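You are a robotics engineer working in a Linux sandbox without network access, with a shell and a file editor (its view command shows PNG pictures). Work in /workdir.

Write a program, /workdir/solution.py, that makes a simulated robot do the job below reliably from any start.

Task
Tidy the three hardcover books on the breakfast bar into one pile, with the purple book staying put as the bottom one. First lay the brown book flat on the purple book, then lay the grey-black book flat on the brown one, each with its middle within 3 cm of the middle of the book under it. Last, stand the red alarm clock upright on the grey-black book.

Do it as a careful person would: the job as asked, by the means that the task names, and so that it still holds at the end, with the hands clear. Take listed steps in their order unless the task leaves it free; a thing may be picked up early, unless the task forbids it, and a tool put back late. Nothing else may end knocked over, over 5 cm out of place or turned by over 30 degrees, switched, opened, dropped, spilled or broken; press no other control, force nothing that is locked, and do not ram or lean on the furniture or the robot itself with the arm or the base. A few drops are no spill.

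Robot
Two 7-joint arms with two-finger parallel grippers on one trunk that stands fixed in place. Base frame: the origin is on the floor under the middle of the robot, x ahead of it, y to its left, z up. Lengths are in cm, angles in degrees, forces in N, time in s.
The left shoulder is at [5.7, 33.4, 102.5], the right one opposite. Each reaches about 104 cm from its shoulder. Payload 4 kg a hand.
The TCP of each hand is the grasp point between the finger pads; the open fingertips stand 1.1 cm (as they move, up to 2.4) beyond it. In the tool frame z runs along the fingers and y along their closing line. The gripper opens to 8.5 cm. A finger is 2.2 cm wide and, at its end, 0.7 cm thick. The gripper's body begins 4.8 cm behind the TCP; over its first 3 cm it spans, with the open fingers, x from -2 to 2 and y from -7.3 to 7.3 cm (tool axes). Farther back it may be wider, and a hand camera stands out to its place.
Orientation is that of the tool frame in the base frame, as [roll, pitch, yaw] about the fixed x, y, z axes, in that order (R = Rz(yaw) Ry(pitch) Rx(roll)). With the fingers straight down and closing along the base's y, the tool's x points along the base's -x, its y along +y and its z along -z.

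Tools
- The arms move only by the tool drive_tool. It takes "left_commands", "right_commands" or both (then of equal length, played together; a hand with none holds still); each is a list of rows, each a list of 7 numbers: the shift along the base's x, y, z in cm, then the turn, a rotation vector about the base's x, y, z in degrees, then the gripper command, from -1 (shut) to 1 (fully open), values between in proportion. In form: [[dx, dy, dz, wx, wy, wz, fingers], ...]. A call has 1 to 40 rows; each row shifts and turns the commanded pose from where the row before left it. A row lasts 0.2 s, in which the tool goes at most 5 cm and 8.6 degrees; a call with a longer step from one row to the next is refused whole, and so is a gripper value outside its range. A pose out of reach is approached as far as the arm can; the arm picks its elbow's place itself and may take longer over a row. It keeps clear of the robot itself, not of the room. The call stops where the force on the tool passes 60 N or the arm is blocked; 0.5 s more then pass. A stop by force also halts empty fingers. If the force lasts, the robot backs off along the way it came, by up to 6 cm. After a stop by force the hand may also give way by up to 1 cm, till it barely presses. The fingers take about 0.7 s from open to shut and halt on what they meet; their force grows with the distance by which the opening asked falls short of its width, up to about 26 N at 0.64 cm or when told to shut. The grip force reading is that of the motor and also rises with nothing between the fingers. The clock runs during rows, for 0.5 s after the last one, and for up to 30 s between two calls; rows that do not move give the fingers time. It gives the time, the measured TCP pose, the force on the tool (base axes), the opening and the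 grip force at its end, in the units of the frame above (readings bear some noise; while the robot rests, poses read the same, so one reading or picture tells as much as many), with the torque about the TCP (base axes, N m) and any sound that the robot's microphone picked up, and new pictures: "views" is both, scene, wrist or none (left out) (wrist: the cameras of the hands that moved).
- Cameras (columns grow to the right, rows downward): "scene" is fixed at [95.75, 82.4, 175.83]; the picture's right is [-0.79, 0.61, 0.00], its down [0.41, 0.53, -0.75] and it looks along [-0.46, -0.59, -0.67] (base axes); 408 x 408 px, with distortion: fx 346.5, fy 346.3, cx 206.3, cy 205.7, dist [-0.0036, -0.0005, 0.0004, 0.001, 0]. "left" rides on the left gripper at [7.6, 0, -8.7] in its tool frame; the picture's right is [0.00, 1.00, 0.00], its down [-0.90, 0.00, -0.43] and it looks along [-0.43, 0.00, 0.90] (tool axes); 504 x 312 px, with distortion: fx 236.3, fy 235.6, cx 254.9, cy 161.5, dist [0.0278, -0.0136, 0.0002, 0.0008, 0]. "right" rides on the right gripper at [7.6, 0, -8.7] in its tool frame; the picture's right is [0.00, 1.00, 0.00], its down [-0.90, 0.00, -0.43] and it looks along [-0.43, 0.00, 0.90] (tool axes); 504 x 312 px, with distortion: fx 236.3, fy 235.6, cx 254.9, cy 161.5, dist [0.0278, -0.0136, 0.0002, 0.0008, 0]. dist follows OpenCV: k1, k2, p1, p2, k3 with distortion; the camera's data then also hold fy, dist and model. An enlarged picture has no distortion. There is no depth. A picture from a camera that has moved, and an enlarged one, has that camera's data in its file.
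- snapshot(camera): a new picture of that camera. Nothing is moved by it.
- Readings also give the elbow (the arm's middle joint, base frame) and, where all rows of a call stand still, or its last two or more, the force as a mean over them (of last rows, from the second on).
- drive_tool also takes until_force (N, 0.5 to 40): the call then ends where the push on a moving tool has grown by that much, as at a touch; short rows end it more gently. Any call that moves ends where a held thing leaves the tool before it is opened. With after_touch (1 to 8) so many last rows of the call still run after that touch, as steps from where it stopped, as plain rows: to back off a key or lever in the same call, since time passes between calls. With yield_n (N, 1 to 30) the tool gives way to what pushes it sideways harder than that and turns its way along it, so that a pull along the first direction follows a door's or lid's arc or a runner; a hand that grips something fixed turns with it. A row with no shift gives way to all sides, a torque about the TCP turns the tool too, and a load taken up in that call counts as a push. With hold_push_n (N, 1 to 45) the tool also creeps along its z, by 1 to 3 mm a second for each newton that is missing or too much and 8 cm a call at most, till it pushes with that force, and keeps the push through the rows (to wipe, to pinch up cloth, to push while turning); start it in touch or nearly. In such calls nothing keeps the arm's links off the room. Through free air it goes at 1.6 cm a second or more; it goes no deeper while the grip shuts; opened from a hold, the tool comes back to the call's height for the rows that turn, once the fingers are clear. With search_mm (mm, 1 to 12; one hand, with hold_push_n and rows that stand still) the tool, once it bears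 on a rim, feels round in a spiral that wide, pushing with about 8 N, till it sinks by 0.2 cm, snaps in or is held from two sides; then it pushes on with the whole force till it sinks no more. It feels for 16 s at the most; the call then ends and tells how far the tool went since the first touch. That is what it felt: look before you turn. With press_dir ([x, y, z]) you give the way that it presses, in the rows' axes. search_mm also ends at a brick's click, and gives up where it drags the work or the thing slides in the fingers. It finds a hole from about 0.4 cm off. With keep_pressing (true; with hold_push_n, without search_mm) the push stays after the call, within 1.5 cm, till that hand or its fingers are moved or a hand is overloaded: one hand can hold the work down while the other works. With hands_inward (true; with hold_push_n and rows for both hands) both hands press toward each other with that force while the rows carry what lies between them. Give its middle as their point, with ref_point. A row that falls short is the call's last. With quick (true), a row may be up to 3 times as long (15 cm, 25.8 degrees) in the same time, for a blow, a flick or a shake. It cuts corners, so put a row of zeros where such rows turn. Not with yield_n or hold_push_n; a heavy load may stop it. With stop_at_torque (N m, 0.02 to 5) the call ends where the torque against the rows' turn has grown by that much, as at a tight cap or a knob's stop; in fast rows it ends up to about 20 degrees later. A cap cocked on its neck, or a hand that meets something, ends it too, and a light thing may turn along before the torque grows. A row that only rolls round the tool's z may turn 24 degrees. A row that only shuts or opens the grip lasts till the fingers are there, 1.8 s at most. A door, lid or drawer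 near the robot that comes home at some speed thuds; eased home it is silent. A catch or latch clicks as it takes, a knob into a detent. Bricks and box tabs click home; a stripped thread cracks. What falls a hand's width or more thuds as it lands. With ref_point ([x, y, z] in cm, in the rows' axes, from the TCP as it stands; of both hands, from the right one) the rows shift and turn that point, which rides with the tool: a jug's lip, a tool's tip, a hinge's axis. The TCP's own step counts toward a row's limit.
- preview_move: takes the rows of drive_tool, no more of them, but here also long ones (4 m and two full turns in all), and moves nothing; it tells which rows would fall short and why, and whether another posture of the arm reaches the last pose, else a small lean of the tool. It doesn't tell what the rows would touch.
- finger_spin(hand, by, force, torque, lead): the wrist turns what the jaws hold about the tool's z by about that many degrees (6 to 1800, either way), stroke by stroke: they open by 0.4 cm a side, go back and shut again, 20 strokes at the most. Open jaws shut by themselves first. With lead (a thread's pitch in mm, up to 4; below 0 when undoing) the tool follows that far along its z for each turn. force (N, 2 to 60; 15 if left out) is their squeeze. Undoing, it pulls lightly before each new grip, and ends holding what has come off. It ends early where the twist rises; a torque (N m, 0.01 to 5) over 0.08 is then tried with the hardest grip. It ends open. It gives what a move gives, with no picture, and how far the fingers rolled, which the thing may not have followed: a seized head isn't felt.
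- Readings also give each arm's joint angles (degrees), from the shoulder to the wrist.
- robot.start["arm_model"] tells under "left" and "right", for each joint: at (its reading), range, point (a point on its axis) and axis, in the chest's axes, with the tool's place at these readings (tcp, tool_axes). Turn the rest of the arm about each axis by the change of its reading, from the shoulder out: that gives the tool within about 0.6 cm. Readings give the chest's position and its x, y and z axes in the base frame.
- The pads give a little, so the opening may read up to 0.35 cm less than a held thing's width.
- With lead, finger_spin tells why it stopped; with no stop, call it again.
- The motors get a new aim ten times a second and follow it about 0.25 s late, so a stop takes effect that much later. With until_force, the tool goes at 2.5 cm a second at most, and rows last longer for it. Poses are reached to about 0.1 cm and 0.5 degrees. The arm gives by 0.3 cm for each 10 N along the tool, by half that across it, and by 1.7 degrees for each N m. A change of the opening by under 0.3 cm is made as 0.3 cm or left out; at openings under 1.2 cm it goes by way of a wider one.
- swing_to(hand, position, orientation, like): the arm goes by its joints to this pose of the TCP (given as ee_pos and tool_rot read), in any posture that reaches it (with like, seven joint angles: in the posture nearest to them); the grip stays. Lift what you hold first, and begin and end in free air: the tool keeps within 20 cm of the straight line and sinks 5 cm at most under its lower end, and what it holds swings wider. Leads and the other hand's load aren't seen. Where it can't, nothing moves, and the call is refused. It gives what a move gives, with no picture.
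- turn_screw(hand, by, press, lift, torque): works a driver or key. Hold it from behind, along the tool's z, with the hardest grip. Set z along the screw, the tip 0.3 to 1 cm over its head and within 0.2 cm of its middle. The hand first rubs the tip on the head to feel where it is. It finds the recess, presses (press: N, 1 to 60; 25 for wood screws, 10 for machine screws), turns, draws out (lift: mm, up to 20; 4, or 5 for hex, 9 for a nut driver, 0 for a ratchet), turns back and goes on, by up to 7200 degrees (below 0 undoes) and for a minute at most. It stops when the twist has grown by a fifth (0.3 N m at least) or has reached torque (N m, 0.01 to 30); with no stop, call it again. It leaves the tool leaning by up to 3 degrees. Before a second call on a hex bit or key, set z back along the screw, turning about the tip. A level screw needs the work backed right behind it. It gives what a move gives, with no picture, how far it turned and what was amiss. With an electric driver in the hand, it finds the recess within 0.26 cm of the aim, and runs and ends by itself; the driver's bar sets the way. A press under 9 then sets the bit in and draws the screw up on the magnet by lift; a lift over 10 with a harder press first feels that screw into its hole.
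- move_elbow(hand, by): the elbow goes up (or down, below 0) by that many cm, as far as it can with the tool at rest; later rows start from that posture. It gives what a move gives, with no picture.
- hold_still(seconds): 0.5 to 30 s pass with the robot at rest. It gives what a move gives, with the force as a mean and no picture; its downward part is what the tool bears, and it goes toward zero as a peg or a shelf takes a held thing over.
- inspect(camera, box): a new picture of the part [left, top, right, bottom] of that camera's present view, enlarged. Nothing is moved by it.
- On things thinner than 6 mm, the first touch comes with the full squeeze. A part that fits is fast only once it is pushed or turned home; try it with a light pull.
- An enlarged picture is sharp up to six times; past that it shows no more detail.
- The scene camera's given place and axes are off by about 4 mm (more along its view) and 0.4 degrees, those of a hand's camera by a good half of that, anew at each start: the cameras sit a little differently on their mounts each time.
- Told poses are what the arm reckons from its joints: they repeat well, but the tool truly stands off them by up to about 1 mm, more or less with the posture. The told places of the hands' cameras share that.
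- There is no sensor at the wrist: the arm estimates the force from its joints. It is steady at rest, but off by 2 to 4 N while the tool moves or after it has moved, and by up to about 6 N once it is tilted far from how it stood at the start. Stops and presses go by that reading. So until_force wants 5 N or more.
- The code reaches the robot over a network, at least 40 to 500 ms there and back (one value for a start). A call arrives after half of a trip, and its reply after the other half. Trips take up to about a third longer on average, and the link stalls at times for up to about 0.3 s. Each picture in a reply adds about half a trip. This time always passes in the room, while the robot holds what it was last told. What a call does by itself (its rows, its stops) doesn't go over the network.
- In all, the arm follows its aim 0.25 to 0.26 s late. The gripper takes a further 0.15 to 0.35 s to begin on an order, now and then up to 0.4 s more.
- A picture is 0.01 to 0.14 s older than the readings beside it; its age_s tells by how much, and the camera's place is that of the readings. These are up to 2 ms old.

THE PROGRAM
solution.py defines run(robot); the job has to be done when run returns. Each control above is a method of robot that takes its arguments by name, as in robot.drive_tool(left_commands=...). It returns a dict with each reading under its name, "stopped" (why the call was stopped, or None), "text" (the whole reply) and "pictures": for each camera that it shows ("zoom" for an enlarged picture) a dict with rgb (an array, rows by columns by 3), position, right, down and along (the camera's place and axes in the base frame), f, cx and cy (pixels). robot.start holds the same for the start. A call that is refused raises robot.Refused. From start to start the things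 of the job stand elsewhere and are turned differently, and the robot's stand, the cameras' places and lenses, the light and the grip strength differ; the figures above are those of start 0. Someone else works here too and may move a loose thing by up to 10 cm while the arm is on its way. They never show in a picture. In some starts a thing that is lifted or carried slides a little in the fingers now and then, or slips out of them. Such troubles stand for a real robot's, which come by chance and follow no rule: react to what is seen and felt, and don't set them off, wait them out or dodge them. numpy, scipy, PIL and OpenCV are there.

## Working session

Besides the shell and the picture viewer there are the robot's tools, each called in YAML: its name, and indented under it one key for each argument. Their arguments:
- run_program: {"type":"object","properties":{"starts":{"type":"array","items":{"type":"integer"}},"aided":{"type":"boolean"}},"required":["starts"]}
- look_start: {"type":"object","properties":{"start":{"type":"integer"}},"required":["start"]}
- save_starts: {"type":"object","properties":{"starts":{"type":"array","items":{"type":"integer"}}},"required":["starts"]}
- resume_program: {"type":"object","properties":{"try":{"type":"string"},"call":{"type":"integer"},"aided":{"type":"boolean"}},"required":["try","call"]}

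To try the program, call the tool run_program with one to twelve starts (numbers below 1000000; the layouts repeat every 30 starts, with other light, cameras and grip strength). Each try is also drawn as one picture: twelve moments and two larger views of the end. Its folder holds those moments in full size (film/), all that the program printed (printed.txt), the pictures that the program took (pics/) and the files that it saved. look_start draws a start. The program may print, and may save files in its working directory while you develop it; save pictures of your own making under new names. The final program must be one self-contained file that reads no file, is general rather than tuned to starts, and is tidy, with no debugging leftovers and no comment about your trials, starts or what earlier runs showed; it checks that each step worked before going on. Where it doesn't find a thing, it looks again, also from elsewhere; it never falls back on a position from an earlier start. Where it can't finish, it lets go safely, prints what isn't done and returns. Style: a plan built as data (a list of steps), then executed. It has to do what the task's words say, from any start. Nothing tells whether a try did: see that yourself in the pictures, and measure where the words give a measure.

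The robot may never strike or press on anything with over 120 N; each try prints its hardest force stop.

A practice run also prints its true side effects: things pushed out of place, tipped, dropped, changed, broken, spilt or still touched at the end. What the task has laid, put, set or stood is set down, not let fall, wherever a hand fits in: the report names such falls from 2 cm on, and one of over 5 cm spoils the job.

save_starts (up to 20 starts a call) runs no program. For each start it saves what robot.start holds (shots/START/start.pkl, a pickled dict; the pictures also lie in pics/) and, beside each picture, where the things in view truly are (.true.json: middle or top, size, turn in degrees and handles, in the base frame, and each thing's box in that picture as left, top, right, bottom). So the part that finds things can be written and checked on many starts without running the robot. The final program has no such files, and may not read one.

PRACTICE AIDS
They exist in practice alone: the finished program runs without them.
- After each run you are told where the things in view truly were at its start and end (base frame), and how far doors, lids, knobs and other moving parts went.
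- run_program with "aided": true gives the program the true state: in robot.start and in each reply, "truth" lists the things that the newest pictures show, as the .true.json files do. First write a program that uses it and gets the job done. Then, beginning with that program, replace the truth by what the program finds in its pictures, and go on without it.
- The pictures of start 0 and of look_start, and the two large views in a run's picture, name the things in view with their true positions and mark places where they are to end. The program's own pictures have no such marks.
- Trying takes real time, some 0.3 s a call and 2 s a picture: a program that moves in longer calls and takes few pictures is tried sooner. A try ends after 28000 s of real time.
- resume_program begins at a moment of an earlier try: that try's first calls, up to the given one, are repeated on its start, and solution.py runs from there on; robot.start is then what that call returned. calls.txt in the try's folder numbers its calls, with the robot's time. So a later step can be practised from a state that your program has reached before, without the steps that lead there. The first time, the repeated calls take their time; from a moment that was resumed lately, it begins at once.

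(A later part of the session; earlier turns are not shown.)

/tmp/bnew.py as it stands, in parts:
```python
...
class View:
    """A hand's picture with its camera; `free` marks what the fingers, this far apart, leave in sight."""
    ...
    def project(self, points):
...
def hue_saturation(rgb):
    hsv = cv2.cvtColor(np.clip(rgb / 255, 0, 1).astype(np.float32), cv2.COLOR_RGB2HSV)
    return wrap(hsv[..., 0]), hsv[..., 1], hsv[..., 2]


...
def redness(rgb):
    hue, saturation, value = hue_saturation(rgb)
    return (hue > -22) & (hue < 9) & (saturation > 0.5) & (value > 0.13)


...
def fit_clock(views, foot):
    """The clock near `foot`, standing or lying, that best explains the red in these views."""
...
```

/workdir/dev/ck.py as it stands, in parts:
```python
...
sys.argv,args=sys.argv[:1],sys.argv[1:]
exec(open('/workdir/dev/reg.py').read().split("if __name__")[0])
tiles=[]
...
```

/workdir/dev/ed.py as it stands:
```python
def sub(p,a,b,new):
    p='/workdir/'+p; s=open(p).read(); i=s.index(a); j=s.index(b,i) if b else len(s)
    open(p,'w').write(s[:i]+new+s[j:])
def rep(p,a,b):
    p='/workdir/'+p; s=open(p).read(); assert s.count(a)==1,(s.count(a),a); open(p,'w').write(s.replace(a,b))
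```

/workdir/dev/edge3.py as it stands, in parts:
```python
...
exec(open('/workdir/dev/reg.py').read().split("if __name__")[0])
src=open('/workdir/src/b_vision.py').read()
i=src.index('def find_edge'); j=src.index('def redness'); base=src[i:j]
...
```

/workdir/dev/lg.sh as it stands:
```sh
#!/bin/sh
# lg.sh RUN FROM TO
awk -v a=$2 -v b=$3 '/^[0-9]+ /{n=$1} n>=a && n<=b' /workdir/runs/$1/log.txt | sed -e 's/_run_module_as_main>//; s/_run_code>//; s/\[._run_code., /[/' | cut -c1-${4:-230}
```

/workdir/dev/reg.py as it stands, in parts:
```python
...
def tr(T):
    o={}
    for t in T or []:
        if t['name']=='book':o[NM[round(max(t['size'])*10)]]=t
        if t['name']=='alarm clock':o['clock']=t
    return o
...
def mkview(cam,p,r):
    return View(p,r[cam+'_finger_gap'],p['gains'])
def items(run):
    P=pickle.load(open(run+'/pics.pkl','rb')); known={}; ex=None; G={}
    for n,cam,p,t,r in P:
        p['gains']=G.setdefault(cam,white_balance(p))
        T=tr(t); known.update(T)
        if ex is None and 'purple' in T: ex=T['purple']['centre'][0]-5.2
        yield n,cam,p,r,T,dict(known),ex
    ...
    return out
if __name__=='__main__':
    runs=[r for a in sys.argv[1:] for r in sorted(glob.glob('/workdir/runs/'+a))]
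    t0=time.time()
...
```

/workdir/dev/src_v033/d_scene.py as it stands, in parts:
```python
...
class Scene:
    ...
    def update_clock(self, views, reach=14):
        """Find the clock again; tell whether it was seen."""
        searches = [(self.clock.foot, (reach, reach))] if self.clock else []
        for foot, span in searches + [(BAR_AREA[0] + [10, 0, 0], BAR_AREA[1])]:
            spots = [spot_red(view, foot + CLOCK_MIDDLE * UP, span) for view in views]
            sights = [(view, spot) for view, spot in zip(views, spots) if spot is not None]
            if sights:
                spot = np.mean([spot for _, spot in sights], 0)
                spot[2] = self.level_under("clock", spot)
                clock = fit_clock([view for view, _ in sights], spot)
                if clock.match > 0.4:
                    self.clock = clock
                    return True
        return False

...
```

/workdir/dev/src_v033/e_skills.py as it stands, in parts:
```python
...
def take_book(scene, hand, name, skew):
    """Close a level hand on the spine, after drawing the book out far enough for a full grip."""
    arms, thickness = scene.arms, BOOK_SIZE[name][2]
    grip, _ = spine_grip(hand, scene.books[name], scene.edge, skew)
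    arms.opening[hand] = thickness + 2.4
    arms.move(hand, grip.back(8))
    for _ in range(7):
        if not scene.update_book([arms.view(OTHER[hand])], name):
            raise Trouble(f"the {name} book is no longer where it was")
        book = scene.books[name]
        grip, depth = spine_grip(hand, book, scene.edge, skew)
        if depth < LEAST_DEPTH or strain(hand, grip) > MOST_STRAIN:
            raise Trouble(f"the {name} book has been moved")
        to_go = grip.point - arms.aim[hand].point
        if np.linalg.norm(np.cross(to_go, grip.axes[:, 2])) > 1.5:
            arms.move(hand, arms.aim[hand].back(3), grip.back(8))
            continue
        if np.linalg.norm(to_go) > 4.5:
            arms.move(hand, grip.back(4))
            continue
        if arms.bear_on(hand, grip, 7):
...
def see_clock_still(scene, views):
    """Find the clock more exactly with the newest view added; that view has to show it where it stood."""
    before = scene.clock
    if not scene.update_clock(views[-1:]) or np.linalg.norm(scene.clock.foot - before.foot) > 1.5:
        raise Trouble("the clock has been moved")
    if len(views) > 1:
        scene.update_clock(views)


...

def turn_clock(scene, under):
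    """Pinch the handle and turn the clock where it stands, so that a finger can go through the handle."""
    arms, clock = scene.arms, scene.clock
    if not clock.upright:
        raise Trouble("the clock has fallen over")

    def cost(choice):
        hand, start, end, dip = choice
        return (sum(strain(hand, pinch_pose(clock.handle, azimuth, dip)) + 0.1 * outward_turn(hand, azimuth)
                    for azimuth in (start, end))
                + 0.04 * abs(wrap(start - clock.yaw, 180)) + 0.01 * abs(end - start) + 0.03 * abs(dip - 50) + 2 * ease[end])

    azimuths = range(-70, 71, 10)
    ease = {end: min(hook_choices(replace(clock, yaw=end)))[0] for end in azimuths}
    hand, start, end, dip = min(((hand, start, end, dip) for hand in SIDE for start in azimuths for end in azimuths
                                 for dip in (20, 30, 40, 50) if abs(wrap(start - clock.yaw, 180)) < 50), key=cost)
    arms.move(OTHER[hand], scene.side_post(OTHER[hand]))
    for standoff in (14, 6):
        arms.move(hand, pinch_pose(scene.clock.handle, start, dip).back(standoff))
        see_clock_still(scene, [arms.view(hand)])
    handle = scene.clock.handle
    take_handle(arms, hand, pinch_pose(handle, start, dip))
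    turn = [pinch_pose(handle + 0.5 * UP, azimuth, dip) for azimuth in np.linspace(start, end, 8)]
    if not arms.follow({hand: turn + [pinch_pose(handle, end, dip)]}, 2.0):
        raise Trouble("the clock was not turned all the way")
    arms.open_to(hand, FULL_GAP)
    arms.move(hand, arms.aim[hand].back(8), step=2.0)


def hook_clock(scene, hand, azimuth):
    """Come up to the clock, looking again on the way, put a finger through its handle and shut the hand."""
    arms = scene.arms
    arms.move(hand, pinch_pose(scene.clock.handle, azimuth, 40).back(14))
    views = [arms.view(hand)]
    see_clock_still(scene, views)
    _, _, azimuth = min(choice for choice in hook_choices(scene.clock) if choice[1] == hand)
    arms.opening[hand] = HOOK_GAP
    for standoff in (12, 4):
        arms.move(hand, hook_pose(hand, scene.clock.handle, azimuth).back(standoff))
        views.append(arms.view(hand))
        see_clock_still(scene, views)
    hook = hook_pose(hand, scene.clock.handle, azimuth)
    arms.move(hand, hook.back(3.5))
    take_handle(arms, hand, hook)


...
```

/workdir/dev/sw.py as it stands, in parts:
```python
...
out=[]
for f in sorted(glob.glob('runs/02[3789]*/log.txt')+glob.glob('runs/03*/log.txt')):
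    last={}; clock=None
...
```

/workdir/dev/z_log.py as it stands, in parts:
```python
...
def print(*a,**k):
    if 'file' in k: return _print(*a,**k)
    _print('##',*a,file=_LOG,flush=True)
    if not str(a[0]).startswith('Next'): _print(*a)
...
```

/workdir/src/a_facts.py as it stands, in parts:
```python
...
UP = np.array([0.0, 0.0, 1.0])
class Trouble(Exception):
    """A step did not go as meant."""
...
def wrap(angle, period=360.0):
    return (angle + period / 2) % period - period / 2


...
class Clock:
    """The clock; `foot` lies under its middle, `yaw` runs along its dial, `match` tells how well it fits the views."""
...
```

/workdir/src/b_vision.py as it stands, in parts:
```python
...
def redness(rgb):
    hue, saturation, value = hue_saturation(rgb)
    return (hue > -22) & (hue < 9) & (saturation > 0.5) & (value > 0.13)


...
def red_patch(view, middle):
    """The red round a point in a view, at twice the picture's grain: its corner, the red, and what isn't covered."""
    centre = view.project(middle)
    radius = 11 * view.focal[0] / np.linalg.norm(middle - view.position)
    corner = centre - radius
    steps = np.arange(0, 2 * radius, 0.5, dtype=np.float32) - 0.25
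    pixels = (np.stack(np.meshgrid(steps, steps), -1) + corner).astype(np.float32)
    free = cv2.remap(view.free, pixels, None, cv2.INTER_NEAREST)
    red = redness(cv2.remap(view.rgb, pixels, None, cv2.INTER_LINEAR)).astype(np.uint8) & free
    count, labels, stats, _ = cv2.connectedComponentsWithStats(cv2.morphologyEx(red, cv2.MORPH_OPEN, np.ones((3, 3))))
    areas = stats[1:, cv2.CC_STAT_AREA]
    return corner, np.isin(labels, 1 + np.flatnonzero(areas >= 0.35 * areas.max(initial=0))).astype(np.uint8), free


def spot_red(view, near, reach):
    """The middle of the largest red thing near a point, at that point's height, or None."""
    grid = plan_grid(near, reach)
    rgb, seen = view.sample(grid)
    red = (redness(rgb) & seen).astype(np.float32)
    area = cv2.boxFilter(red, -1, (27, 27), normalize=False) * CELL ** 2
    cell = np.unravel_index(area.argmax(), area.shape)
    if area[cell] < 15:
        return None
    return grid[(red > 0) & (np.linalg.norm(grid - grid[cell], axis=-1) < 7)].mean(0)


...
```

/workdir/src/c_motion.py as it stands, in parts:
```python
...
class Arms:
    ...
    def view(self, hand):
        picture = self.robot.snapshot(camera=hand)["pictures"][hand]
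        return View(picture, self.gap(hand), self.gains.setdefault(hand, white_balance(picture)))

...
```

View /tmp/m.png

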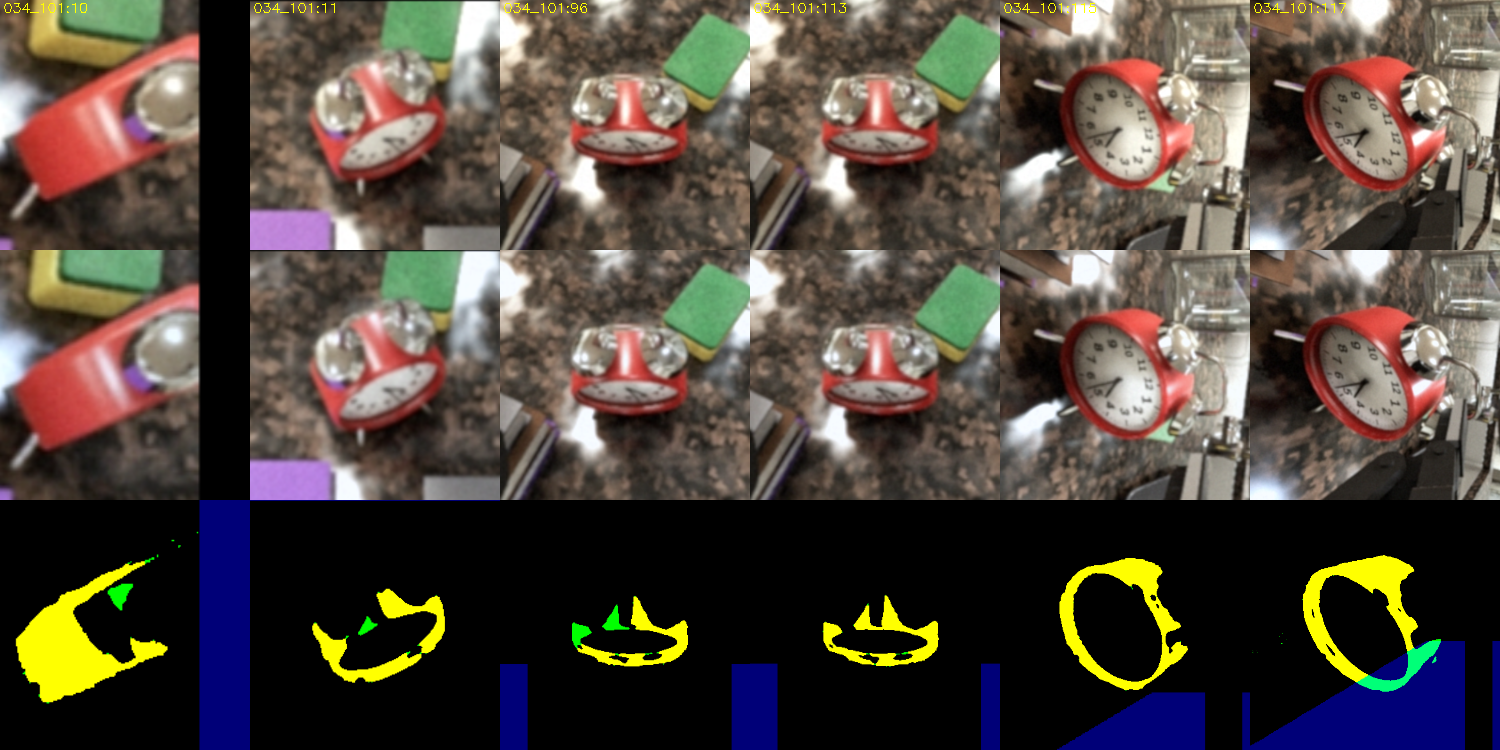

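```bash
cd /workdir; cat > dev/creg.py <<'EOF'
"""Clock finder regression on single views."""
import sys,os
exec(open('/workdir/dev/reg.py').read().split("if __name__")[0])
def collect(run):
    out=[];seen=set()
    try: lg={int(l.split()[0]):l for l in open(run+'/log.txt') if ' snap ' in l}
    except Exception: return out
    for n,cam,p,r,T,known,ex in items(run):
        if 'clock' not in T or T['clock']['tilt']>8: continue
        l=lg.get(n,'')
        kind='close' if ('hook_clock' in l or 'turn_clock' in l) else 'survey' if "'survey'" in l else None
        if not kind: continue
        c=T['clock']; foot=np.array(c['centre'])-7.6*UP
        v=mkview(cam,p,r); px=v.project(foot+6*UP)
        if not(20<px[0]<484 and 10<px[1]<300): continue
        key=(cam,tuple(np.round(foot)),c['yaw'],tuple(np.round(v.position/3)))
        if key in seen: continue
        seen.add(key)
        out.append((run.split('/')[-1],n,kind,cam,p,r[cam+'_finger_gap'],foot,c['yaw']))
    return out
def patch(lo,grow,join):
    def red_patch(view, middle):
        centre = view.project(middle)
        radius = 11 * view.focal[0] / np.linalg.norm(middle - view.position)
        corner = centre - radius
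        steps = np.arange(0, 2 * radius, 0.5, dtype=np.float32) - 0.25
        pixels = (np.stack(np.meshgrid(steps, steps), -1) + corner).astype(np.float32)
        free = cv2.remap(view.free, pixels, None, cv2.INTER_NEAREST)
        rgb=cv2.remap(view.rgb, pixels, None, cv2.INTER_LINEAR)
        red = cv2.morphologyEx(redness(rgb).astype(np.uint8) & free, cv2.MORPH_OPEN, np.ones((3, 3)))
        k=max(1,int(len(steps)/22*join))
        count, labels = cv2.connectedComponents(cv2.dilate(red,np.ones((2*k+1,2*k+1))) if join else red)
        areas=np.bincount(labels[red>0],minlength=1)
        keep=np.isin(labels,np.flatnonzero((areas>=0.35*areas.max())&(areas>0)))
        h,s,v=hue_saturation(rgb)
        weak=(h>-22)&(h<9)&(s>lo)&(v>0.13)
        return corner,(keep&weak).astype(np.uint8)&free,free
    return red_patch
VAR={'A':red_patch,'B.5':patch(0.5,0,0.6),'B.4':patch(0.4,0,0.6),'B.33':patch(0.33,0,0.6)}
def ev(item):
    global red_patch
    run,n,kind,cam,p,gap,foot,yaw=item; v=View(p,gap,p['gains']); o=[]
    for k,f in VAR.items():
        red_patch=f
        c=fit_clock([v],foot+[0.7,-0.6,0]); tr=Clock(foot,yaw)
        o.append((c.match,np.linalg.norm((c.foot-foot)[:2]),abs(wrap(c.yaw-yaw)),np.linalg.norm(c.handle-tr.handle),c.upright))
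    return o
if __name__=='__main__':
    runs=[r for a in sys.argv[1:] for r in sorted(glob.glob('/workdir/runs/'+a))]
    with Pool() as pool:
        I=sum(pool.map(collect,runs,1),[]); print(len(I)); R=np.array(pool.map(ev,I,4),float)
    pickle.dump(([i[:4] for i in I],R),open('/tmp/creg.pkl','wb'))
    for kind in('close','survey'):
        m=np.array([i[2]==kind for i in I])
        for j,k in enumerate(VAR):
            r=R[m,j]; print(kind,k,m.sum(),'match',np.percentile(r[:,0],[0,2,10,50]),'pos',np.percentile(r[:,1],[50,90,98,100]),'yaw',np.percentile(r[:,2],[50,90,98,100]),'handle',np.percentile(r[:,3],[50,90,98,100]),'lying',(r[:,4]==0).sum())
EOF
time python3 dev/creg.py '034_*' '033_*' '029_*'
```

```text
338
close A 166 match [0.4  0.45 0.58 0.72] pos [0.46 0.82 1.   1.21] yaw [  1.8    6.63  13.63 178.98] handle [0.45 0.83 1.01 1.21] lying 0
close B.5 166 match [0.43 0.47 0.59 0.73] pos [0.46 0.81 1.   1.22] yaw [  1.75   7.   127.47 179.18] handle [0.46 0.81 1.   1.22] lying 0
close B.4 166 match [0.48 0.51 0.63 0.74] pos [0.45 0.8  1.02 1.11] yaw [  2.13   8.75 177.53 179.33] handle [0.45 0.83 1.   1.11] lying 0
close B.33 166 match [0.5  0.55 0.63 0.75] pos [0.43 0.8  1.04 1.16] yaw [  2.33  11.11 177.71 179.92] handle [0.45 0.84 1.04 1.16] lying 0
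survey A 172 match [0.42 0.49 0.58 0.72] pos [0.39 0.88 1.03 1.14] yaw [  2.14   6.45 178.66 179.81] handle [0.4  0.93 1.12 1.3 ] lying 0
survey B.5 172 match [0.45 0.51 0.6  0.75] pos [0.41 0.87 1.05 1.27] yaw [  2.1    7.36 179.   179.39] handle [0.43 0.92 1.08 1.31] lying 0
survey B.4 172 match [0.52 0.56 0.65 0.77] pos [0.39 0.84 1.02 1.15] yaw [  3.59   8.08 178.58 179.18] handle [0.42 0.92 1.1  1.34] lying 0
survey B.33 172 match [0.54 0.58 0.66 0.78] pos [0.39 0.82 1.   1.18] yaw [  3.79   9.04 178.62 179.22] handle [0.43 0.92 1.08 1.36] lying 0
real	1m51.053s
user	3m38.139s
sys	0m1.338s
```

```bash
cd /workdir; cat > dev/creg3.py <<'EOF'
import sys
exec(open('/workdir/dev/creg.py').read().split("\nif __name__")[0])
VAR={'A':VAR['A'],'B.5':patch(0.5,0,0.6),'B.45':patch(0.45,0,0.6),'B.4':patch(0.4,0,0.6)}
def groups(run):
    out=[]
    try: lg={int(l.split()[0]):l for l in open(run+'/log.txt') if ' snap ' in l}
    except Exception: return out
    L=[(n,cam,p,r,known) for n,cam,p,r,T,known,ex in items(run)]
    for i in range(len(L)-2):
        g=L[i:i+3]
        if all('hook_clock' in lg.get(x[0],'') for x in g) and g[0][4]['clock']['centre']==g[2][4]['clock']['centre']:
            c=g[2][4]['clock']; out.append((run.split('/')[-1],g[0][0],[(p,r[cam+'_finger_gap']) for n,cam,p,r,k in g],np.array(c['centre'])-7.6*UP,c['yaw']))
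    return out
def ev3(item):
    global red_patch
    run,n,ps,foot,yaw=item; V=[View(p,gap,p['gains']) for p,gap in ps]; o=[]
    for k,f in VAR.items():
        red_patch=f
        c=fit_clock(V,foot+[0.7,-0.6,0]); tr=Clock(foot,yaw)
        o.append((c.match,np.linalg.norm((c.foot-foot)[:2]),abs(wrap(c.yaw-yaw)),np.linalg.norm(c.handle-tr.handle),c.upright))
    return o
if __name__=='__main__':
    runs=[r for a in sys.argv[1:] for r in sorted(glob.glob('/workdir/runs/'+a))]
    with Pool() as pool:
        I=sum(pool.map(groups,runs,1),[]); print(len(I)); R=np.array(pool.map(ev3,I,2),float)
    for j,k in enumerate(VAR):
        r=R[:,j]; print(k,'match',np.percentile(r[:,0],[0,2,10,50]),'pos',np.percentile(r[:,1],[50,90,98,100]),'yaw',np.percentile(r[:,2],[50,90,98,100]),'handle',np.percentile(r[:,3],[50,90,98,100]),'lying',(r[:,4]==0).sum())
EOF
time python3 dev/creg3.py '034_*' '033_*' '029_*' '028_*' '027_*'
```

```text
59
A match [0.49 0.5  0.55 0.82] pos [0.44 0.71 1.03 1.12] yaw [1.32 4.75 6.67 7.  ] handle [0.44 0.71 1.03 1.11] lying 0
B.5 match [0.5  0.51 0.55 0.82] pos [0.43 0.71 1.03 1.12] yaw [1.16 4.54 6.55 6.79] handle [0.43 0.71 1.03 1.11] lying 0
B.45 match [0.52 0.53 0.57 0.83] pos [0.42 0.71 1.02 1.12] yaw [1.5  4.66 6.53 6.83] handle [0.41 0.71 1.02 1.11] lying 0
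B.4 match [0.54 0.55 0.58 0.83] pos [0.42 0.69 1.   1.12] yaw [1.55 4.98 7.25 7.38] handle [0.42 0.69 1.   1.11] lying 0
real	1m9.533s
user	2m15.020s
sys	0m1.785s
```

```bash
cd /workdir; cat > /tmp/e.py <<'EOF'
exec(open('/workdir/dev/ed.py').read())
rep('src/b_vision.py','(saturation > 0.5) & (value > 0.13)','(saturation > 0.45) & (value > 0.13)')
sub('src/b_vision.py','    count, labels, stats, _ =','def spot_red(','''    solid = cv2.morphologyEx(red, cv2.MORPH_OPEN, np.ones((3, 3)))
    _, labels = cv2.connectedComponents(cv2.dilate(solid, np.ones((len(steps) // 18 | 1,) * 2)))      # bridges glints
    areas = np.bincount(labels[solid > 0], minlength=1)
    return corner, red & np.isin(labels, np.flatnonzero(areas > 0.35 * areas.max())), free


''')
rep('src/d_scene.py','clock.match > 0.4:','clock.match > 0.35:')
EOF
python3 /tmp/e.py; sed -i "s/^VAR=.*/VAR={'A':red_patch}/" dev/creg.py dev/creg3.py;  python3 dev/creg.py '034_*' '033_*' '029_*'; python3 dev/creg3.py '034_*' '033_*' '029_*' '028_*' '027_*'; python3 dev/reg2.py '034_*' '029_*' '023_start18'
```

```text
338
close A 166 match [0.46 0.5  0.61 0.74] pos [0.44 0.79 1.01 1.13] yaw [  1.75   7.6  176.87 179.77] handle [0.45 0.81 1.01 1.13] lying 0
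survey A 172 match [0.49 0.54 0.63 0.77] pos [0.39 0.8  1.03 1.23] yaw [  2.72   7.17 178.5  179.86] handle [0.41 0.92 1.1  1.33] lying 0
59
A match [0.52 0.53 0.57 0.83] pos [0.42 0.71 1.02 1.12] yaw [1.41 4.66 6.37 6.83] handle [0.41 0.71 1.02 1.11] lying 0
purple 216 unseen 0 wrong 0 median 0.31
brown 216 unseen 0 wrong 0 median 0.29
grey-black 216 unseen 0 wrong 0 median 0.27
clock 216 unseen 0 wrong 5 median 0.36
upright match [0.52 0.63 0.7  0.82] time [0.7 2.1]
/029_start67 158 clock 0 (np.float64(0.61), False) 90
/029_start67 161 clock 0 (np.float64(0.7), False) 90
/029_start67 164 clock 0 (np.float64(0.71), False) 90
/029_start67 167 clock 0 (np.float64(0.73), False) 90
/029_start67 170 clock 0 (np.float64(0.64), False) 90
/029_start70 7 clock 1.0649196668830938 (np.float64(0.81), True) 4
/029_start70 39 clock 1.00560263413447 (np.float64(0.82), True) 4
/029_start70 50 clock 1.041916623720667 (np.float64(0.82), True) 4
/029_start70 79 clock 1.0687674373836702 (np.float64(0.82), True) 4
/029_start70 90 clock 1.0382136629816037 (np.float64(0.82), True) 4
/023_start18 111 clock 0 False 38
/023_start18 117 clock 0 False 41
/023_start18 120 clock 0 False 36
/023_start18 126 clock 0 False 40
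/023_start18 129 clock 0 (np.float64(0.36), False) 36
/023_start18 135 clock 0 False 39
/023_start18 138 clock 0 False 35
/023_start18 144 clock 0 False 39
/023_start18 147 clock 0 False 35
/023_start18 153 clock 0 False 38
```

```bash
cd /workdir; cat > /tmp/e.py <<'EOF'
exec(open('/workdir/dev/ed.py').read())
rep('src/e_skills.py','raise Trouble("the clock has been moved")','raise Trouble("the clock is not seen where it stood")')
rep('src/e_skills.py','raise Trouble(f"the {name} book is no longer where it was")','raise Trouble(f"the {name} book is not seen where it lay")')
rep('src/e_skills.py','raise Trouble(f"the {name} book has been moved")','raise Trouble(f"the spine of the {name} book is no longer within reach")')
EOF
python3 /tmp/e.py; sh dev/build.sh
```

```text
1287 solution.py
```

run_program:
  starts: [101,106,107,108,109,120,121,122,123,124,125,126]
  aided: true

```text
start 101: the program ran to its end; ended at 268 s after 162 calls; force stops 0; side effects: none; picture: runs/035_start101/film.png
truly, at the start (base frame, cm): book middle [66.8, 24.5, 93.2], turned -46.0 degrees; book middle [66.5, -2.4, 93.0], turned 0.0 degrees; book middle [66.0, -32.0, 93.1], turned 0.0 degrees; alarm clock middle [80.3, -18.5, 99.1], turned -65.0 degrees
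truly, at the end (base frame, cm): book middle [66.4, -2.3, 96.1], turned 0.0 degrees; book middle [66.5, -2.4, 93.0], turned 0.0 degrees; book middle [66.4, -2.3, 99.4], turned 1.0 degrees; alarm clock middle [66.1, -2.6, 108.6], turned -63.0 degrees
truly, parts that move: kitchen scale tare button slides from 0 (shut) to 2 (open) mm: -0 at the start, -0 to -0 on the way, -0 at the end; kitchen faucet tap lever turns from 0 (shut) to 40 (open) degrees: -0 at the start, -0 to -0 on the way, -0 at the end
Trouble: the spine of the brown book is no longer within reach
Trouble: the brown book has slipped in the fingers
Done: the books are piled and the clock stands on them.

start 106: the program ran to its end; ended at 226 s after 137 calls; force stops 0; side effects: none; picture: runs/035_start106/film.png
truly, at the start (base frame, cm): book middle [71.8, 24.5, 93.2], turned -46.0 degrees; book middle [71.5, -2.4, 93.0], turned 0.0 degrees; book middle [71.0, -32.0, 93.1], turned 0.0 degrees; alarm clock middle [86.7, 9.4, 99.1], turned 157.0 degrees
truly, at the end (base frame, cm): book middle [71.4, -2.8, 96.1], turned 3.0 degrees; book middle [71.5, -2.4, 93.0], turned 2.0 degrees; book middle [71.1, -3.1, 99.4], turned 3.0 degrees; alarm clock middle [71.0, -2.9, 108.6], turned 126.0 degrees
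truly, parts that move: kitchen scale tare button slides from 0 (shut) to 2 (open) mm: -0 at the start, -0 to -0 on the way, -0 at the end
Done: the books are piled and the clock stands on them.

start 107: the program ran to its end; ended at 184 s after 117 calls; force stops 0; side effects: none; picture: runs/035_start107/film.png
truly, at the start (base frame, cm): book middle [66.8, 24.5, 93.2], turned -46.0 degrees; book middle [66.5, -2.4, 93.0], turned 0.0 degrees; book middle [66.0, -32.0, 93.1], turned 0.0 degrees; alarm clock middle [83.1, -11.2, 99.1], turned 70.0 degrees
truly, at the end (base frame, cm): book middle [66.7, -2.6, 96.1], turned 3.0 degrees; book middle [66.5, -2.4, 93.0], turned 2.0 degrees; book middle [66.5, -2.9, 99.4], turned 3.0 degrees; alarm clock middle [66.8, -2.9, 108.6], turned 72.0 degrees
truly, parts that move: kitchen scale tare button slides from 0 (shut) to 2 (open) mm: -0 at the start, -0 to -0 on the way, -0 at the end; kitchen faucet tap lever turns from 0 (shut) to 40 (open) degrees: -0 at the start, -0 to -0 on the way, -0 at the end; kitchen faucet spout turns from 0 (shut) to 60 (open) degrees: 40 at the start, 40 to 40 on the way, 40 at the end
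Done: the books are piled and the clock stands on them.

start 108: the program ran to its end; ended at 249 s after 138 calls; force stops 0; side effects: none; picture: runs/035_start108/film.png
truly, at the start (base frame, cm): book middle [66.8, 34.5, 93.2], turned -46.0 degrees; book middle [66.5, 7.6, 93.0], turned 0.0 degrees; book middle [66.0, -22.0, 93.1], turned 0.0 degrees; alarm clock middle [81.4, 16.8, 99.1], turned -137.0 degrees
truly, at the end (base frame, cm): book middle [66.6, 7.6, 96.1], turned 5.0 degrees; book middle [66.5, 7.6, 93.0], turned 2.0 degrees; book middle [66.0, 6.8, 99.4], turned 5.0 degrees; alarm clock middle [65.1, 6.9, 108.6], turned -138.0 degrees
truly, parts that move: kitchen scale tare button slides from 0 (shut) to 2 (open) mm: -0 at the start, -0 to -0 on the way, -0 at the end
Trouble: the spine of the grey-black book is no longer within reach
Done: the books are piled and the clock stands on them.

start 109: the program ran to its end; ended at 287 s after 157 calls; force stops 0; side effects: none; picture: runs/035_start109/film.png
truly, at the start (base frame, cm): book middle [71.8, 34.5, 93.2], turned -46.0 degrees; book middle [71.5, 7.6, 93.0], turned 0.0 degrees; book middle [71.0, -22.0, 93.1], turned 0.0 degrees; alarm clock middle [88.8, -1.6, 99.1], turned 165.0 degrees
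truly, at the end (base frame, cm): book middle [71.7, 7.4, 96.1], turned 1.0 degrees; book middle [71.5, 7.6, 93.0], turned 1.0 degrees; book middle [72.0, 7.3, 99.4], turned 1.0 degrees; alarm clock middle [71.9, 7.7, 108.6], turned 131.0 degrees
truly, parts that move: kitchen scale tare button slides from 0 (shut) to 2 (open) mm: -0 at the start, -0 to -0 on the way, -0 at the end; kitchen faucet tap lever turns from 0 (shut) to 40 (open) degrees: -0 at the start, -0 to -0 on the way, -0 at the end; kitchen faucet spout turns from 0 (shut) to 60 (open) degrees: 40 at the start, 40 to 40 on the way, 40 at the end
Trouble: the spine of the grey-black book is no longer within reach
Done: the books are piled and the clock stands on them.

start 120: the program ran to its end; ended at 192 s after 120 calls; force stops 0; side effects: none; picture: runs/035_start120/film.png
truly, at the start (base frame, cm): book middle [71.8, 34.5, 93.2], turned -46.0 degrees; book middle [71.5, 7.6, 93.0], turned 0.0 degrees; book middle [71.0, -22.0, 93.1], turned 0.0 degrees; alarm clock middle [87.0, 17.7, 99.1], turned 49.0 degrees
truly, at the end (base frame, cm): book middle [71.0, 7.8, 96.1], turned 0.0 degrees; book middle [71.5, 7.6, 93.0], turned 0.0 degrees; book middle [70.7, 7.6, 99.4], turned 0.0 degrees; alarm clock middle [70.6, 7.5, 108.6], turned 50.0 degrees
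truly, parts that move: kitchen scale tare button slides from 0 (shut) to 2 (open) mm: -0 at the start, -0 to -0 on the way, -0 at the end
Done: the books are piled and the clock stands on them.

start 121: the program ran to its end; ended at 219 s after 115 calls; force stops 0; side effects: none; picture: runs/035_start121/film.png
truly, at the start (base frame, cm): book middle [66.8, 29.5, 93.2], turned -46.0 degrees; book middle [66.5, 2.6, 93.0], turned 0.0 degrees; book middle [66.0, -27.0, 93.1], turned 0.0 degrees; alarm clock middle [85.5, 11.0, 99.1], turned 89.0 degrees
truly, at the end (base frame, cm): book middle [66.8, 2.6, 96.1], turned 18.0 degrees; book middle [66.5, 2.6, 93.0], turned 1.0 degrees; book middle [66.8, 2.2, 99.4], turned 18.0 degrees; alarm clock middle [67.1, 2.2, 108.6], turned 93.0 degrees
truly, parts that move: kitchen scale tare button slides from 0 (shut) to 2 (open) mm: -0 at the start, -0 to -0 on the way, -0 at the end
Done: the books are piled and the clock stands on them.

start 122: the program ran to its end; ended at 267 s after 154 calls; force stops 0; side effects: none; picture: runs/035_start122/film.png
truly, at the start (base frame, cm): book middle [66.8, 29.5, 93.2], turned -46.0 degrees; book middle [66.5, 2.6, 93.0], turned 0.0 degrees; book middle [66.0, -27.0, 93.1], turned 0.0 degrees; alarm clock middle [84.2, -4.7, 99.1], turned 5.0 degrees
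truly, at the end (base frame, cm): book middle [67.0, 2.3, 96.1], turned 4.0 degrees; book middle [66.5, 2.6, 93.0], turned 2.0 degrees; book middle [66.8, 1.8, 99.4], turned 3.0 degrees; alarm clock middle [66.8, 2.2, 108.6], turned 50.0 degrees
truly, parts that move: kitchen scale tare button slides from 0 (shut) to 2 (open) mm: -0 at the start, -0 to -0 on the way, -0 at the end; kitchen faucet tap lever turns from 0 (shut) to 40 (open) degrees: -0 at the start, -0 to -0 on the way, -0 at the end; kitchen faucet spout turns from 0 (shut) to 60 (open) degrees: 40 at the start, 40 to 40 on the way, 40 at the end
Trouble: the grey-black book has slipped in the fingers
Done: the books are piled and the clock stands on them.

start 123: the program ran to its end; ended at 206 s after 117 calls; force stops 0; side effects: none; picture: runs/035_start123/film.png
truly, at the start (base frame, cm): book middle [66.8, 34.5, 93.2], turned -46.0 degrees; book middle [66.5, 7.6, 93.0], turned 0.0 degrees; book middle [66.0, -22.0, 93.1], turned 0.0 degrees; alarm clock middle [84.2, 12.9, 99.1], turned 61.0 degrees
truly, at the end (base frame, cm): book middle [65.8, 7.7, 96.1], turned -2.0 degrees; book middle [66.5, 7.6, 93.0], turned -1.0 degrees; book middle [65.9, 7.8, 99.4], turned -2.0 degrees; alarm clock middle [65.7, 8.0, 108.6], turned 58.0 degrees
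truly, parts that move: kitchen scale tare button slides from 0 (shut) to 2 (open) mm: -0 at the start, -0 to -0 on the way, -0 at the end; kitchen faucet tap lever turns from 0 (shut) to 40 (open) degrees: -0 at the start, -0 to -0 on the way, -0 at the end
Done: the books are piled and the clock stands on them.

start 124: the program ran to its end; ended at 198 s after 115 calls; force stops 0; side effects: none; picture: runs/035_start124/film.png
truly, at the start (base frame, cm): book middle [61.8, 24.5, 93.2], turned -46.0 degrees; book middle [61.5, -2.4, 93.0], turned 0.0 degrees; book middle [61.0, -32.0, 93.1], turned 0.0 degrees; alarm clock middle [76.4, 6.3, 99.1], turned -126.0 degrees
truly, at the end (base frame, cm): book middle [61.2, -2.0, 96.1], turned -23.0 degrees; book middle [61.5, -2.4, 93.0], turned -1.0 degrees; book middle [61.2, -2.3, 99.4], turned -23.0 degrees; alarm clock middle [60.5, -1.8, 108.6], turned -125.0 degrees
truly, parts that move: kitchen scale tare button slides from 0 (shut) to 2 (open) mm: -0 at the start, -0 to -0 on the way, -0 at the end
Done: the books are piled and the clock stands on them.

start 125: the program ran to its end; ended at 207 s after 115 calls; force stops 0; side effects: none; picture: runs/035_start125/film.png
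truly, at the start (base frame, cm): book middle [61.8, 34.5, 93.2], turned -46.0 degrees; book middle [61.5, 7.6, 93.0], turned 0.0 degrees; book middle [61.0, -22.0, 93.1], turned 0.0 degrees; alarm clock middle [75.9, -10.4, 99.1], turned 165.0 degrees
truly, at the end (base frame, cm): book middle [61.4, 7.4, 96.1], turned 6.0 degrees; book middle [61.5, 7.6, 93.0], turned 3.0 degrees; book middle [61.6, 6.7, 99.4], turned 6.0 degrees; alarm clock middle [61.5, 6.7, 108.6], turned 160.0 degrees
truly, parts that move: kitchen scale tare button slides from 0 (shut) to 2 (open) mm: -0 at the start, -0 to -0 on the way, -0 at the end; kitchen faucet tap lever turns from 0 (shut) to 40 (open) degrees: -0 at the start, -0 to -0 on the way, -0 at the end
Done: the books are piled and the clock stands on them.

start 126: the program ran to its end; ended at 280 s after 158 calls; force stops 0; side effects: none; picture: runs/035_start126/film.png
truly, at the start (base frame, cm): book middle [66.8, 34.5, 93.2], turned -46.0 degrees; book middle [66.5, 7.6, 93.0], turned 0.0 degrees; book middle [66.0, -22.0, 93.1], turned 0.0 degrees; alarm clock middle [81.6, 20.0, 99.1], turned 158.0 degrees
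truly, at the end (base frame, cm): book middle [66.6, 7.6, 96.1], turned -2.0 degrees; book middle [66.5, 7.6, 93.0], turned -1.0 degrees; book middle [66.3, 7.6, 99.4], turned -3.0 degrees; alarm clock middle [67.1, 8.3, 108.6], turned 115.0 degrees
truly, parts that move: kitchen scale tare button slides from 0 (shut) to 2 (open) mm: -0 at the start, -0 to -0 on the way, -0 at the end
Trouble: the grey-black book has slipped in the fingers
Done: the books are piled and the clock stands on them.
```

```bash
cd /workdir; cat > dev/audit.py <<'EOF'
import sys,glob,re,numpy as np,collections
for a in sys.argv[1:]:
  for run in sorted(glob.glob('/workdir/runs/'+a)):
    L=open(run+'/log.txt').read().split('\n'); Fm=(0,''); notes=[]; steps=[]
    for l in L:
        m=re.search(r'F=\[(.*?)\]',l)
        if m:
            f=np.linalg.norm([float(x) for x in m[1].split(',')])
            if f>Fm[0]: Fm=(round(f),l.split()[0]+':'+l.split()[2].split('>')[0])
        if 'STOP' in l and 'set_down' not in l: notes.append(l.split()[0]+':'+l.split()[2]+':'+l.split('STOP')[1][:22].strip())
        if 'ease>swing' in l: notes.append(l.split()[0]+':ease')
        if 'REFUSED' in l: notes.append(l[:40])
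        m=re.search(r'clock=\[.*?\] yaw\S+ tilt(\d+)',l)
        if m and int(m[1])>7: notes.append(l.split()[0]+':clocktilt'+m[1])
        if l.startswith('## Next'): w=l.split(); steps.append(w[2][0]+w[4][0])
        if l.startswith('## Trouble'): steps.append('!')
        if re.search(r'(book \S+|clock) False',l): notes.append('unseen '+l.split()[1 if 'book' in l else 0])
    print(run.split('/')[-1],' '.join(steps),Fm,notes)
EOF
python3 dev/audit.py '033_*' '034_*' '035_*'
```

```text
033_start49 lb cb lg ! lg lg cg ta sa (8, '26:bring_book') ['134:ease']
033_start74 lb cb lg cg sa (9, '24:bring_book') ['unseen grey-black']
033_start75 lb cb lg cg ta sa (10, '67:bring_book') []
033_start76 ! ! lb cb lg cg ta sa (11, '50:bring_book') ['unseen purple', 'unseen purple', 'unseen purple', 'unseen purple', 'unseen purple', 'unseen purple', 'unseen purple', '133:ease']
033_start77 lb cb lg cg sa (10, '24:bring_book') []
033_start78 lb ! lb lb cb lg cg sa (13, '50:bring_book') []
033_start79 lb lb cb lg cg ta sa (10, '41:bring_book') ['126:ease']
033_start90 lb lb ! lb lb lb cb lg cg sa (14, '54:lay_book') []
033_start91 lb ! lb ! lb cb lg cg sa (9, '24:bring_book') []
033_start92 lb ! lb lb cb lg cg ta sa (10, '26:lay_book') ['128:ease']
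033_start93 lb cb lg ! lg lg cg sa (9, '68:lay_book') []
033_start97 lb cb lg cg sa (9, '24:bring_book') []
034_start100 lb cb lg cg sa (13, '28:bring_book') ['unseen grey-black']
034_start101 lb cb lg cg sa ! sa ! sa (7, '65:bring_book') ['unseen clock', '102:ease', 'unseen clock', '135:ease', '138:ease']
034_start102 lb cb lg ! lg cg sa (9, '86:bring_book') []
034_start103 lb cb lg cg sa (9, '31:bring_book') ['unseen grey-black']
034_start104 lb ! lb lb cb lg cg ta sa (15, '49:bring_book') ['128:ease']
034_start105 lb cb lg cg ta sa (13, '24:bring_book') ['107:ease']
034_start76 lb cb lg cg ta sa (10, '26:bring_book') ['95:ease', '112:ease', '115:ease']
034_start94 lb ! lb lb cb lg cg sa (10, '26:lay_book') []
034_start95 lb cb lg cg sa (12, '68:bring_book') ['unseen grey-black']
034_start96 lb cb lg cg ta sa (9, '29:bring_book') ['111:ease']
034_start98 lb cb lg cg ta sa (10, '28:bring_book') ['53:ease', '98:ease', '115:ease']
034_start99 lb ! lb lb lb cb lg cg sa (11, '64:bring_book') []
035_start101 lb ! lb lb ! lb cb lg cg sa (10, '27:lay_book') []
035_start106 lb cb lg cg ta sa (9, '26:bring_book') ['95:ease', '112:ease']
035_start107 lb cb lg cg sa (9, '24:bring_book') ['unseen grey-black']
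035_start108 lb cb lg ! lg lg cg sa (8, '26:bring_book') []
035_start109 lb cb lg ! lg lg cg ta sa (10, '87:bring_book') ['132:ease']
035_start120 lb cb lg cg sa (8, '26:bring_book') ['95:ease']
035_start121 lb cb lg cg sa (10, '28:bring_book') []
035_start122 lb cb lg ! lg cg ta sa (9, '28:bring_book') ['129 swing_to REFUSED it found no way the']
035_start123 lb cb lg cg sa (14, '31:bring_book') []
035_start124 lb cb lg cg sa (8, '64:bring_book') []
035_start125 lb cb lg cg sa (14, '29:bring_book') []
035_start126 lb cb lg ! lg cg ta sa (13, '70:set_down') ['133:ease', 'unseen grey-black']
```

```bash
cd /workdir; sh dev/lg.sh 034_start101 129 142 250; echo; sh dev/lg.sh 034_start76 108 118 250; echo; sh dev/lg.sh 035_start122 124 134 250
```

```text
129 t=204.5 stand_clock>unhook_clock>move right n=7 p=[61.4, -4.94, 117.33] r=[108.1, 0.2, 110.2] F=[-2.4, 0.1, 2.1] gap=1.81 q=[58, 9, 29, 115, -27, -16, 109] 
130 snap right ['stand_clock', 'unhook_clock', 'view'] TRUTH clock=[66.5, -3.0, 108.6] yaw-68.0 tilt4 z[100.7, 116.4]
      clock True [ 67.04  -2.68 101.  ] [-69.32   0.65   1.  ] err (array([0.54, 0.32, 0.1 ]), -1)
131 t=207.2 stand_back right n=7 p=[54.37, -7.57, 124.83] r=[108.1, 0.2, 110.2] F=[-1.9, -0.4, 2.5] gap=1.81 q=[53, -6, 15, 114, -90, -18, 176] 
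132 t=209.6 survey>views_from>take_posts left n=14 p=[58.24, 24.46, 124.04] r=[164.9, -29.0, 7.6] F=[0.4, -0.6, 0.8] gap=8.53 q=[8, 8, 6, 71, -11, 70, -6] 
132 t=209.6 survey>views_from>take_posts right n=14 p=[54.41, -7.71, 124.8] r=[108.1, -1.0, 109.4] F=[-2.4, -0.2, 2.4] gap=8.53 q=[70, -7, 29, 115, -89, -21, 175] 
      >> right hand out of reach, approached as far as the arm can: row 1 (row 1: joint 7 at its end (1 is at the shoulder); short by 0.9 cm and 6.0 degrees)
133 t=211.7 survey>views_from>take_posts left n=8 p=[58.24, 24.45, 124.05] r=[164.9, -29.0, 7.6] F=[0.5, -0.6, 0.8] gap=8.53 q=[8, 8, 6, 71, -11, 70, -6] 
133 t=211.7 survey>views_from>take_posts right n=8 p=[54.41, -7.71, 124.8] r=[108.1, -1.0, 109.4] F=[-2.3, -0.2, 2.3] gap=8.53 q=[70, -7, 29, 115, -89, -21, 175] 
134 t=213.1 views_from>take_posts>ease left n=4 p=[46.17, 25.77, 127.04] r=[-179.8, -30.2, -0.2] F=[-0.4, -0.4, 1.4] gap=8.53 q=[16, -6, 0, 78, 8, 78, -15] 
135 t=213.9 take_posts>ease>swing left n=0 p=[46.19, 25.75, 127.05] r=[-179.8, -30.1, -0.2] F=[-1.2, 0.2, 1.0] gap=8.53 q=[16, -6, -1, 78, 8, 78, -16] 
136 t=215.2 views_from>take_posts>ease left n=4 p=[58.31, 17.63, 123.96] r=[179.7, -29.9, 0.1] F=[-0.9, -0.8, 1.7] gap=8.53 q=[20, 13, -4, 64, 12, 76, -23] 
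137 t=219.0 views_from>take_posts>ease right n=14 p=[46.29, -30.26, 127.1] r=[-179.5, -30.0, -0.3] F=[-0.8, -0.4, 2.1] gap=8.53 q=[89, -20, 52, 80, -148, -86, 149] 
138 t=230.7 take_posts>ease>swing right n=0 p=[46.29, -30.28, 126.96] r=[-179.9, -30.0, 0.0] F=[-1.4, -0.4, 2.5] gap=8.53 q=[9, -7, 2, 79, 3, 78, -6] 
139 t=232.8 views_from>take_posts>ease right n=4 p=[58.16, -22.45, 124.03] r=[-179.9, -30.1, 0.1] F=[-1.7, -0.2, 2.1] gap=8.53 q=[14, 10, -2, 67, 9, 74, -16] 
140 snap left ['survey', 'views_from', 'view'] 
141 snap right ['survey', 'views_from', 'view'] 
      clock True [ 66.79  -3.12 101.  ] [-68.26   0.64   1.  ] err (array([ 0.29, -0.12,  0.1 ]), 0)
      book grey-black True [ 66.57  -3.08 101.  ] 0.6 err [ 0.07 -0.18  0.  ]
      book brown True [66.5  -3.35 97.8 ] 0.3 err [-0.   -0.55  0.  ]
      book purple True [66.58 -2.3  94.4 ] 0.2 err [ 0.08  0.1  -0.05]
## Done: the books are piled and the clock stands on them.

108 t=177.0 survey>views_from>take_posts left n=8 p=[63.08, 18.54, 124.04] r=[179.6, -30.1, 0.5] F=[1.0, -1.3, 1.4] gap=8.53 q=[-8, 26, -55, 54, 40, 84, -34] 
108 t=177.0 survey>views_from>take_posts right n=8 p=[63.07, -21.55, 123.99] r=[-179.7, -29.6, -0.2] F=[0.3, -0.1, 0.4] gap=8.53 q=[-1, 20, -27, 56, 20, 78, -22] 
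109 snap left ['survey', 'views_from', 'view'] TRUTH clock=[87.7, 9.9, 99.1] yaw130.0 tilt4 z[91.3, 107.0]
110 snap right ['survey', 'views_from', 'view'] 
      clock True [87.44 10.17 91.5 ] [126.44   0.71   1.  ] err (array([-0.26,  0.27,  0.1 ]), -4)
      book grey-black True [ 71.65  -1.81 101.  ] -0.6 err [0.05 0.49 0.  ]
      book brown True [71.62 -2.22 97.8 ] -0.4 err [0.52 0.08 0.  ]
      book purple True [71.16 -1.56 94.4 ] 0.2 err [-0.34  0.84 -0.05]
## Next: stand the alarm clock on the grey-black book
111 t=179.1 make_ready>ease left n=4 p=[51.04, 26.57, 127.02] r=[179.8, -30.1, 0.3] F=[-1.5, -0.7, 0.8] gap=8.53 q=[-45, 3, -60, 71, 10, 78, -14] 
112 t=182.7 make_ready>ease>swing left n=0 p=[51.06, 26.41, 126.96] r=[-179.8, -30.1, -0.1] F=[-0.7, -0.8, -0.3] gap=8.53 q=[-18, 1, -31, 72, 7, 78, -13] 
113 t=184.0 make_ready>ease left n=4 p=[63.03, 18.46, 124.0] r=[-180.0, -30.0, 0.1] F=[-1.5, -0.4, 2.3] gap=8.53 q=[1, 22, -33, 54, 26, 80, -28] 
114 t=185.6 make_ready>ease right n=4 p=[51.02, -29.61, 127.03] r=[-179.8, -30.1, -0.2] F=[0.7, -0.5, -0.6] gap=8.53 q=[-17, 0, -24, 73, 3, 77, -6] 
115 t=187.6 make_ready>ease>swing right n=0 p=[51.06, -29.56, 127.0] r=[-179.9, -30.0, -0.1] F=[0.7, -0.4, -0.5] gap=8.53 q=[-17, 0, -24, 73, 3, 77, -6] 
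116 t=189.7 make_ready>ease right n=4 p=[63.04, -21.6, 124.08] r=[-179.9, -30.0, -0.1] F=[0.0, -0.3, -1.3] gap=8.53 q=[0, 20, -26, 56, 20, 78, -22] 
117 t=191.6 stand_clock>move right n=3 p=[63.12, -31.47, 123.94] r=[-157.4, -28.1, -11.1] F=[0.3, -0.2, -0.4] gap=8.53 q=[-29, 18, -30, 62, -10, 72, -2] 
118 t=194.0 stand_clock>hook_clock>move left n=5 p=[77.39, 7.54, 115.61] r=[179.8, -50.0, 16.4] F=[-1.5, -1.2, 1.8] gap=8.53 q=[27, 40, -15, 49, 53, 65, -64] 

124 t=222.0 stand_back right n=8 p=[74.12, -16.5, 116.97] r=[-179.8, -70.1, 49.9] F=[-2.4, 1.9, 0.4] gap=8.47 q=[25, 37, 56, 84, 77, -79, -79] 
125 t=224.4 survey>views_from>take_posts left n=8 p=[58.47, 22.5, 124.01] r=[179.9, -30.0, 0.0] F=[0.7, 0.2, 1.2] gap=8.51 q=[9, 11, -9, 66, 10, 74, -18] 
125 t=224.4 survey>views_from>take_posts right n=8 p=[58.52, -17.5, 124.05] r=[179.8, -30.4, -0.1] F=[1.4, 1.2, 0.3] gap=8.47 q=[68, 39, 110, 65, 126, -93, -163] 
126 snap left ['survey', 'views_from', 'view'] TRUTH clock=[85.4, -4.2, 99.1] yaw51.0 tilt4 z[91.3, 107.0]
127 snap right ['survey', 'views_from', 'view'] 
      clock True [85.15 -3.47 91.5 ] [55.23  0.78  1.  ] err (array([-0.25,  0.73,  0.1 ]), 4)
      book grey-black True [ 67.05   2.03 101.  ] -0.3 err [0.25 0.23 0.  ]
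      book brown True [66.98  2.67 97.8 ] 0.0 err [-0.02  0.37  0.  ]
      book purple True [67.12  2.55 94.4 ] 0.2 err [ 0.62 -0.05 -0.05]
## Next: stand the alarm clock on the grey-black book
128 t=227.0 make_ready>ease right n=4 p=[46.55, -25.49, 126.92] r=[180.0, -30.4, 0.1] F=[0.7, 1.1, 1.5] gap=8.47 q=[87, 33, 134, 80, 135, -96, -149] 
129 swing_to REFUSED it found no way there; nothing moved
130 t=228.8 make_ready>ease right n=4 p=[58.59, -17.58, 123.97] r=[179.8, -29.8, -0.2] F=[-0.5, 0.0, 1.0] gap=8.47 q=[67, 39, 110, 64, 126, -93, -163] 
131 t=230.1 stand_clock>move right n=3 p=[58.54, -27.4, 123.98] r=[-157.2, -27.9, -11.2] F=[-0.3, 2.2, 1.8] gap=8.47 q=[51, 28, 99, 74, 118, -94, -153] 
132 t=232.5 stand_clock>hook_clock>move left n=8 p=[76.59, 2.45, 115.53] r=[179.9, -49.8, -34.7] F=[0.9, 0.0, 0.1] gap=8.51 q=[7, 34, -23, 62, 3, 37, 13] 
133 snap left ['stand_clock', 'hook_clock', 'view'] 
      clock True [85.59 -3.97 91.5 ] [51.85  0.77  1.  ] err (array([0.19, 0.23, 0.1 ]), 1)
134 t=236.0 stand_clock>hook_clock>move left n=12 p=[76.65, 3.07, 110.62] r=[-108.1, 0.3, -128.3] F=[0.2, 1.6, 3.8] gap=1.76 q=[-6, 37, -32, 90, 47, -14, 68] 
```

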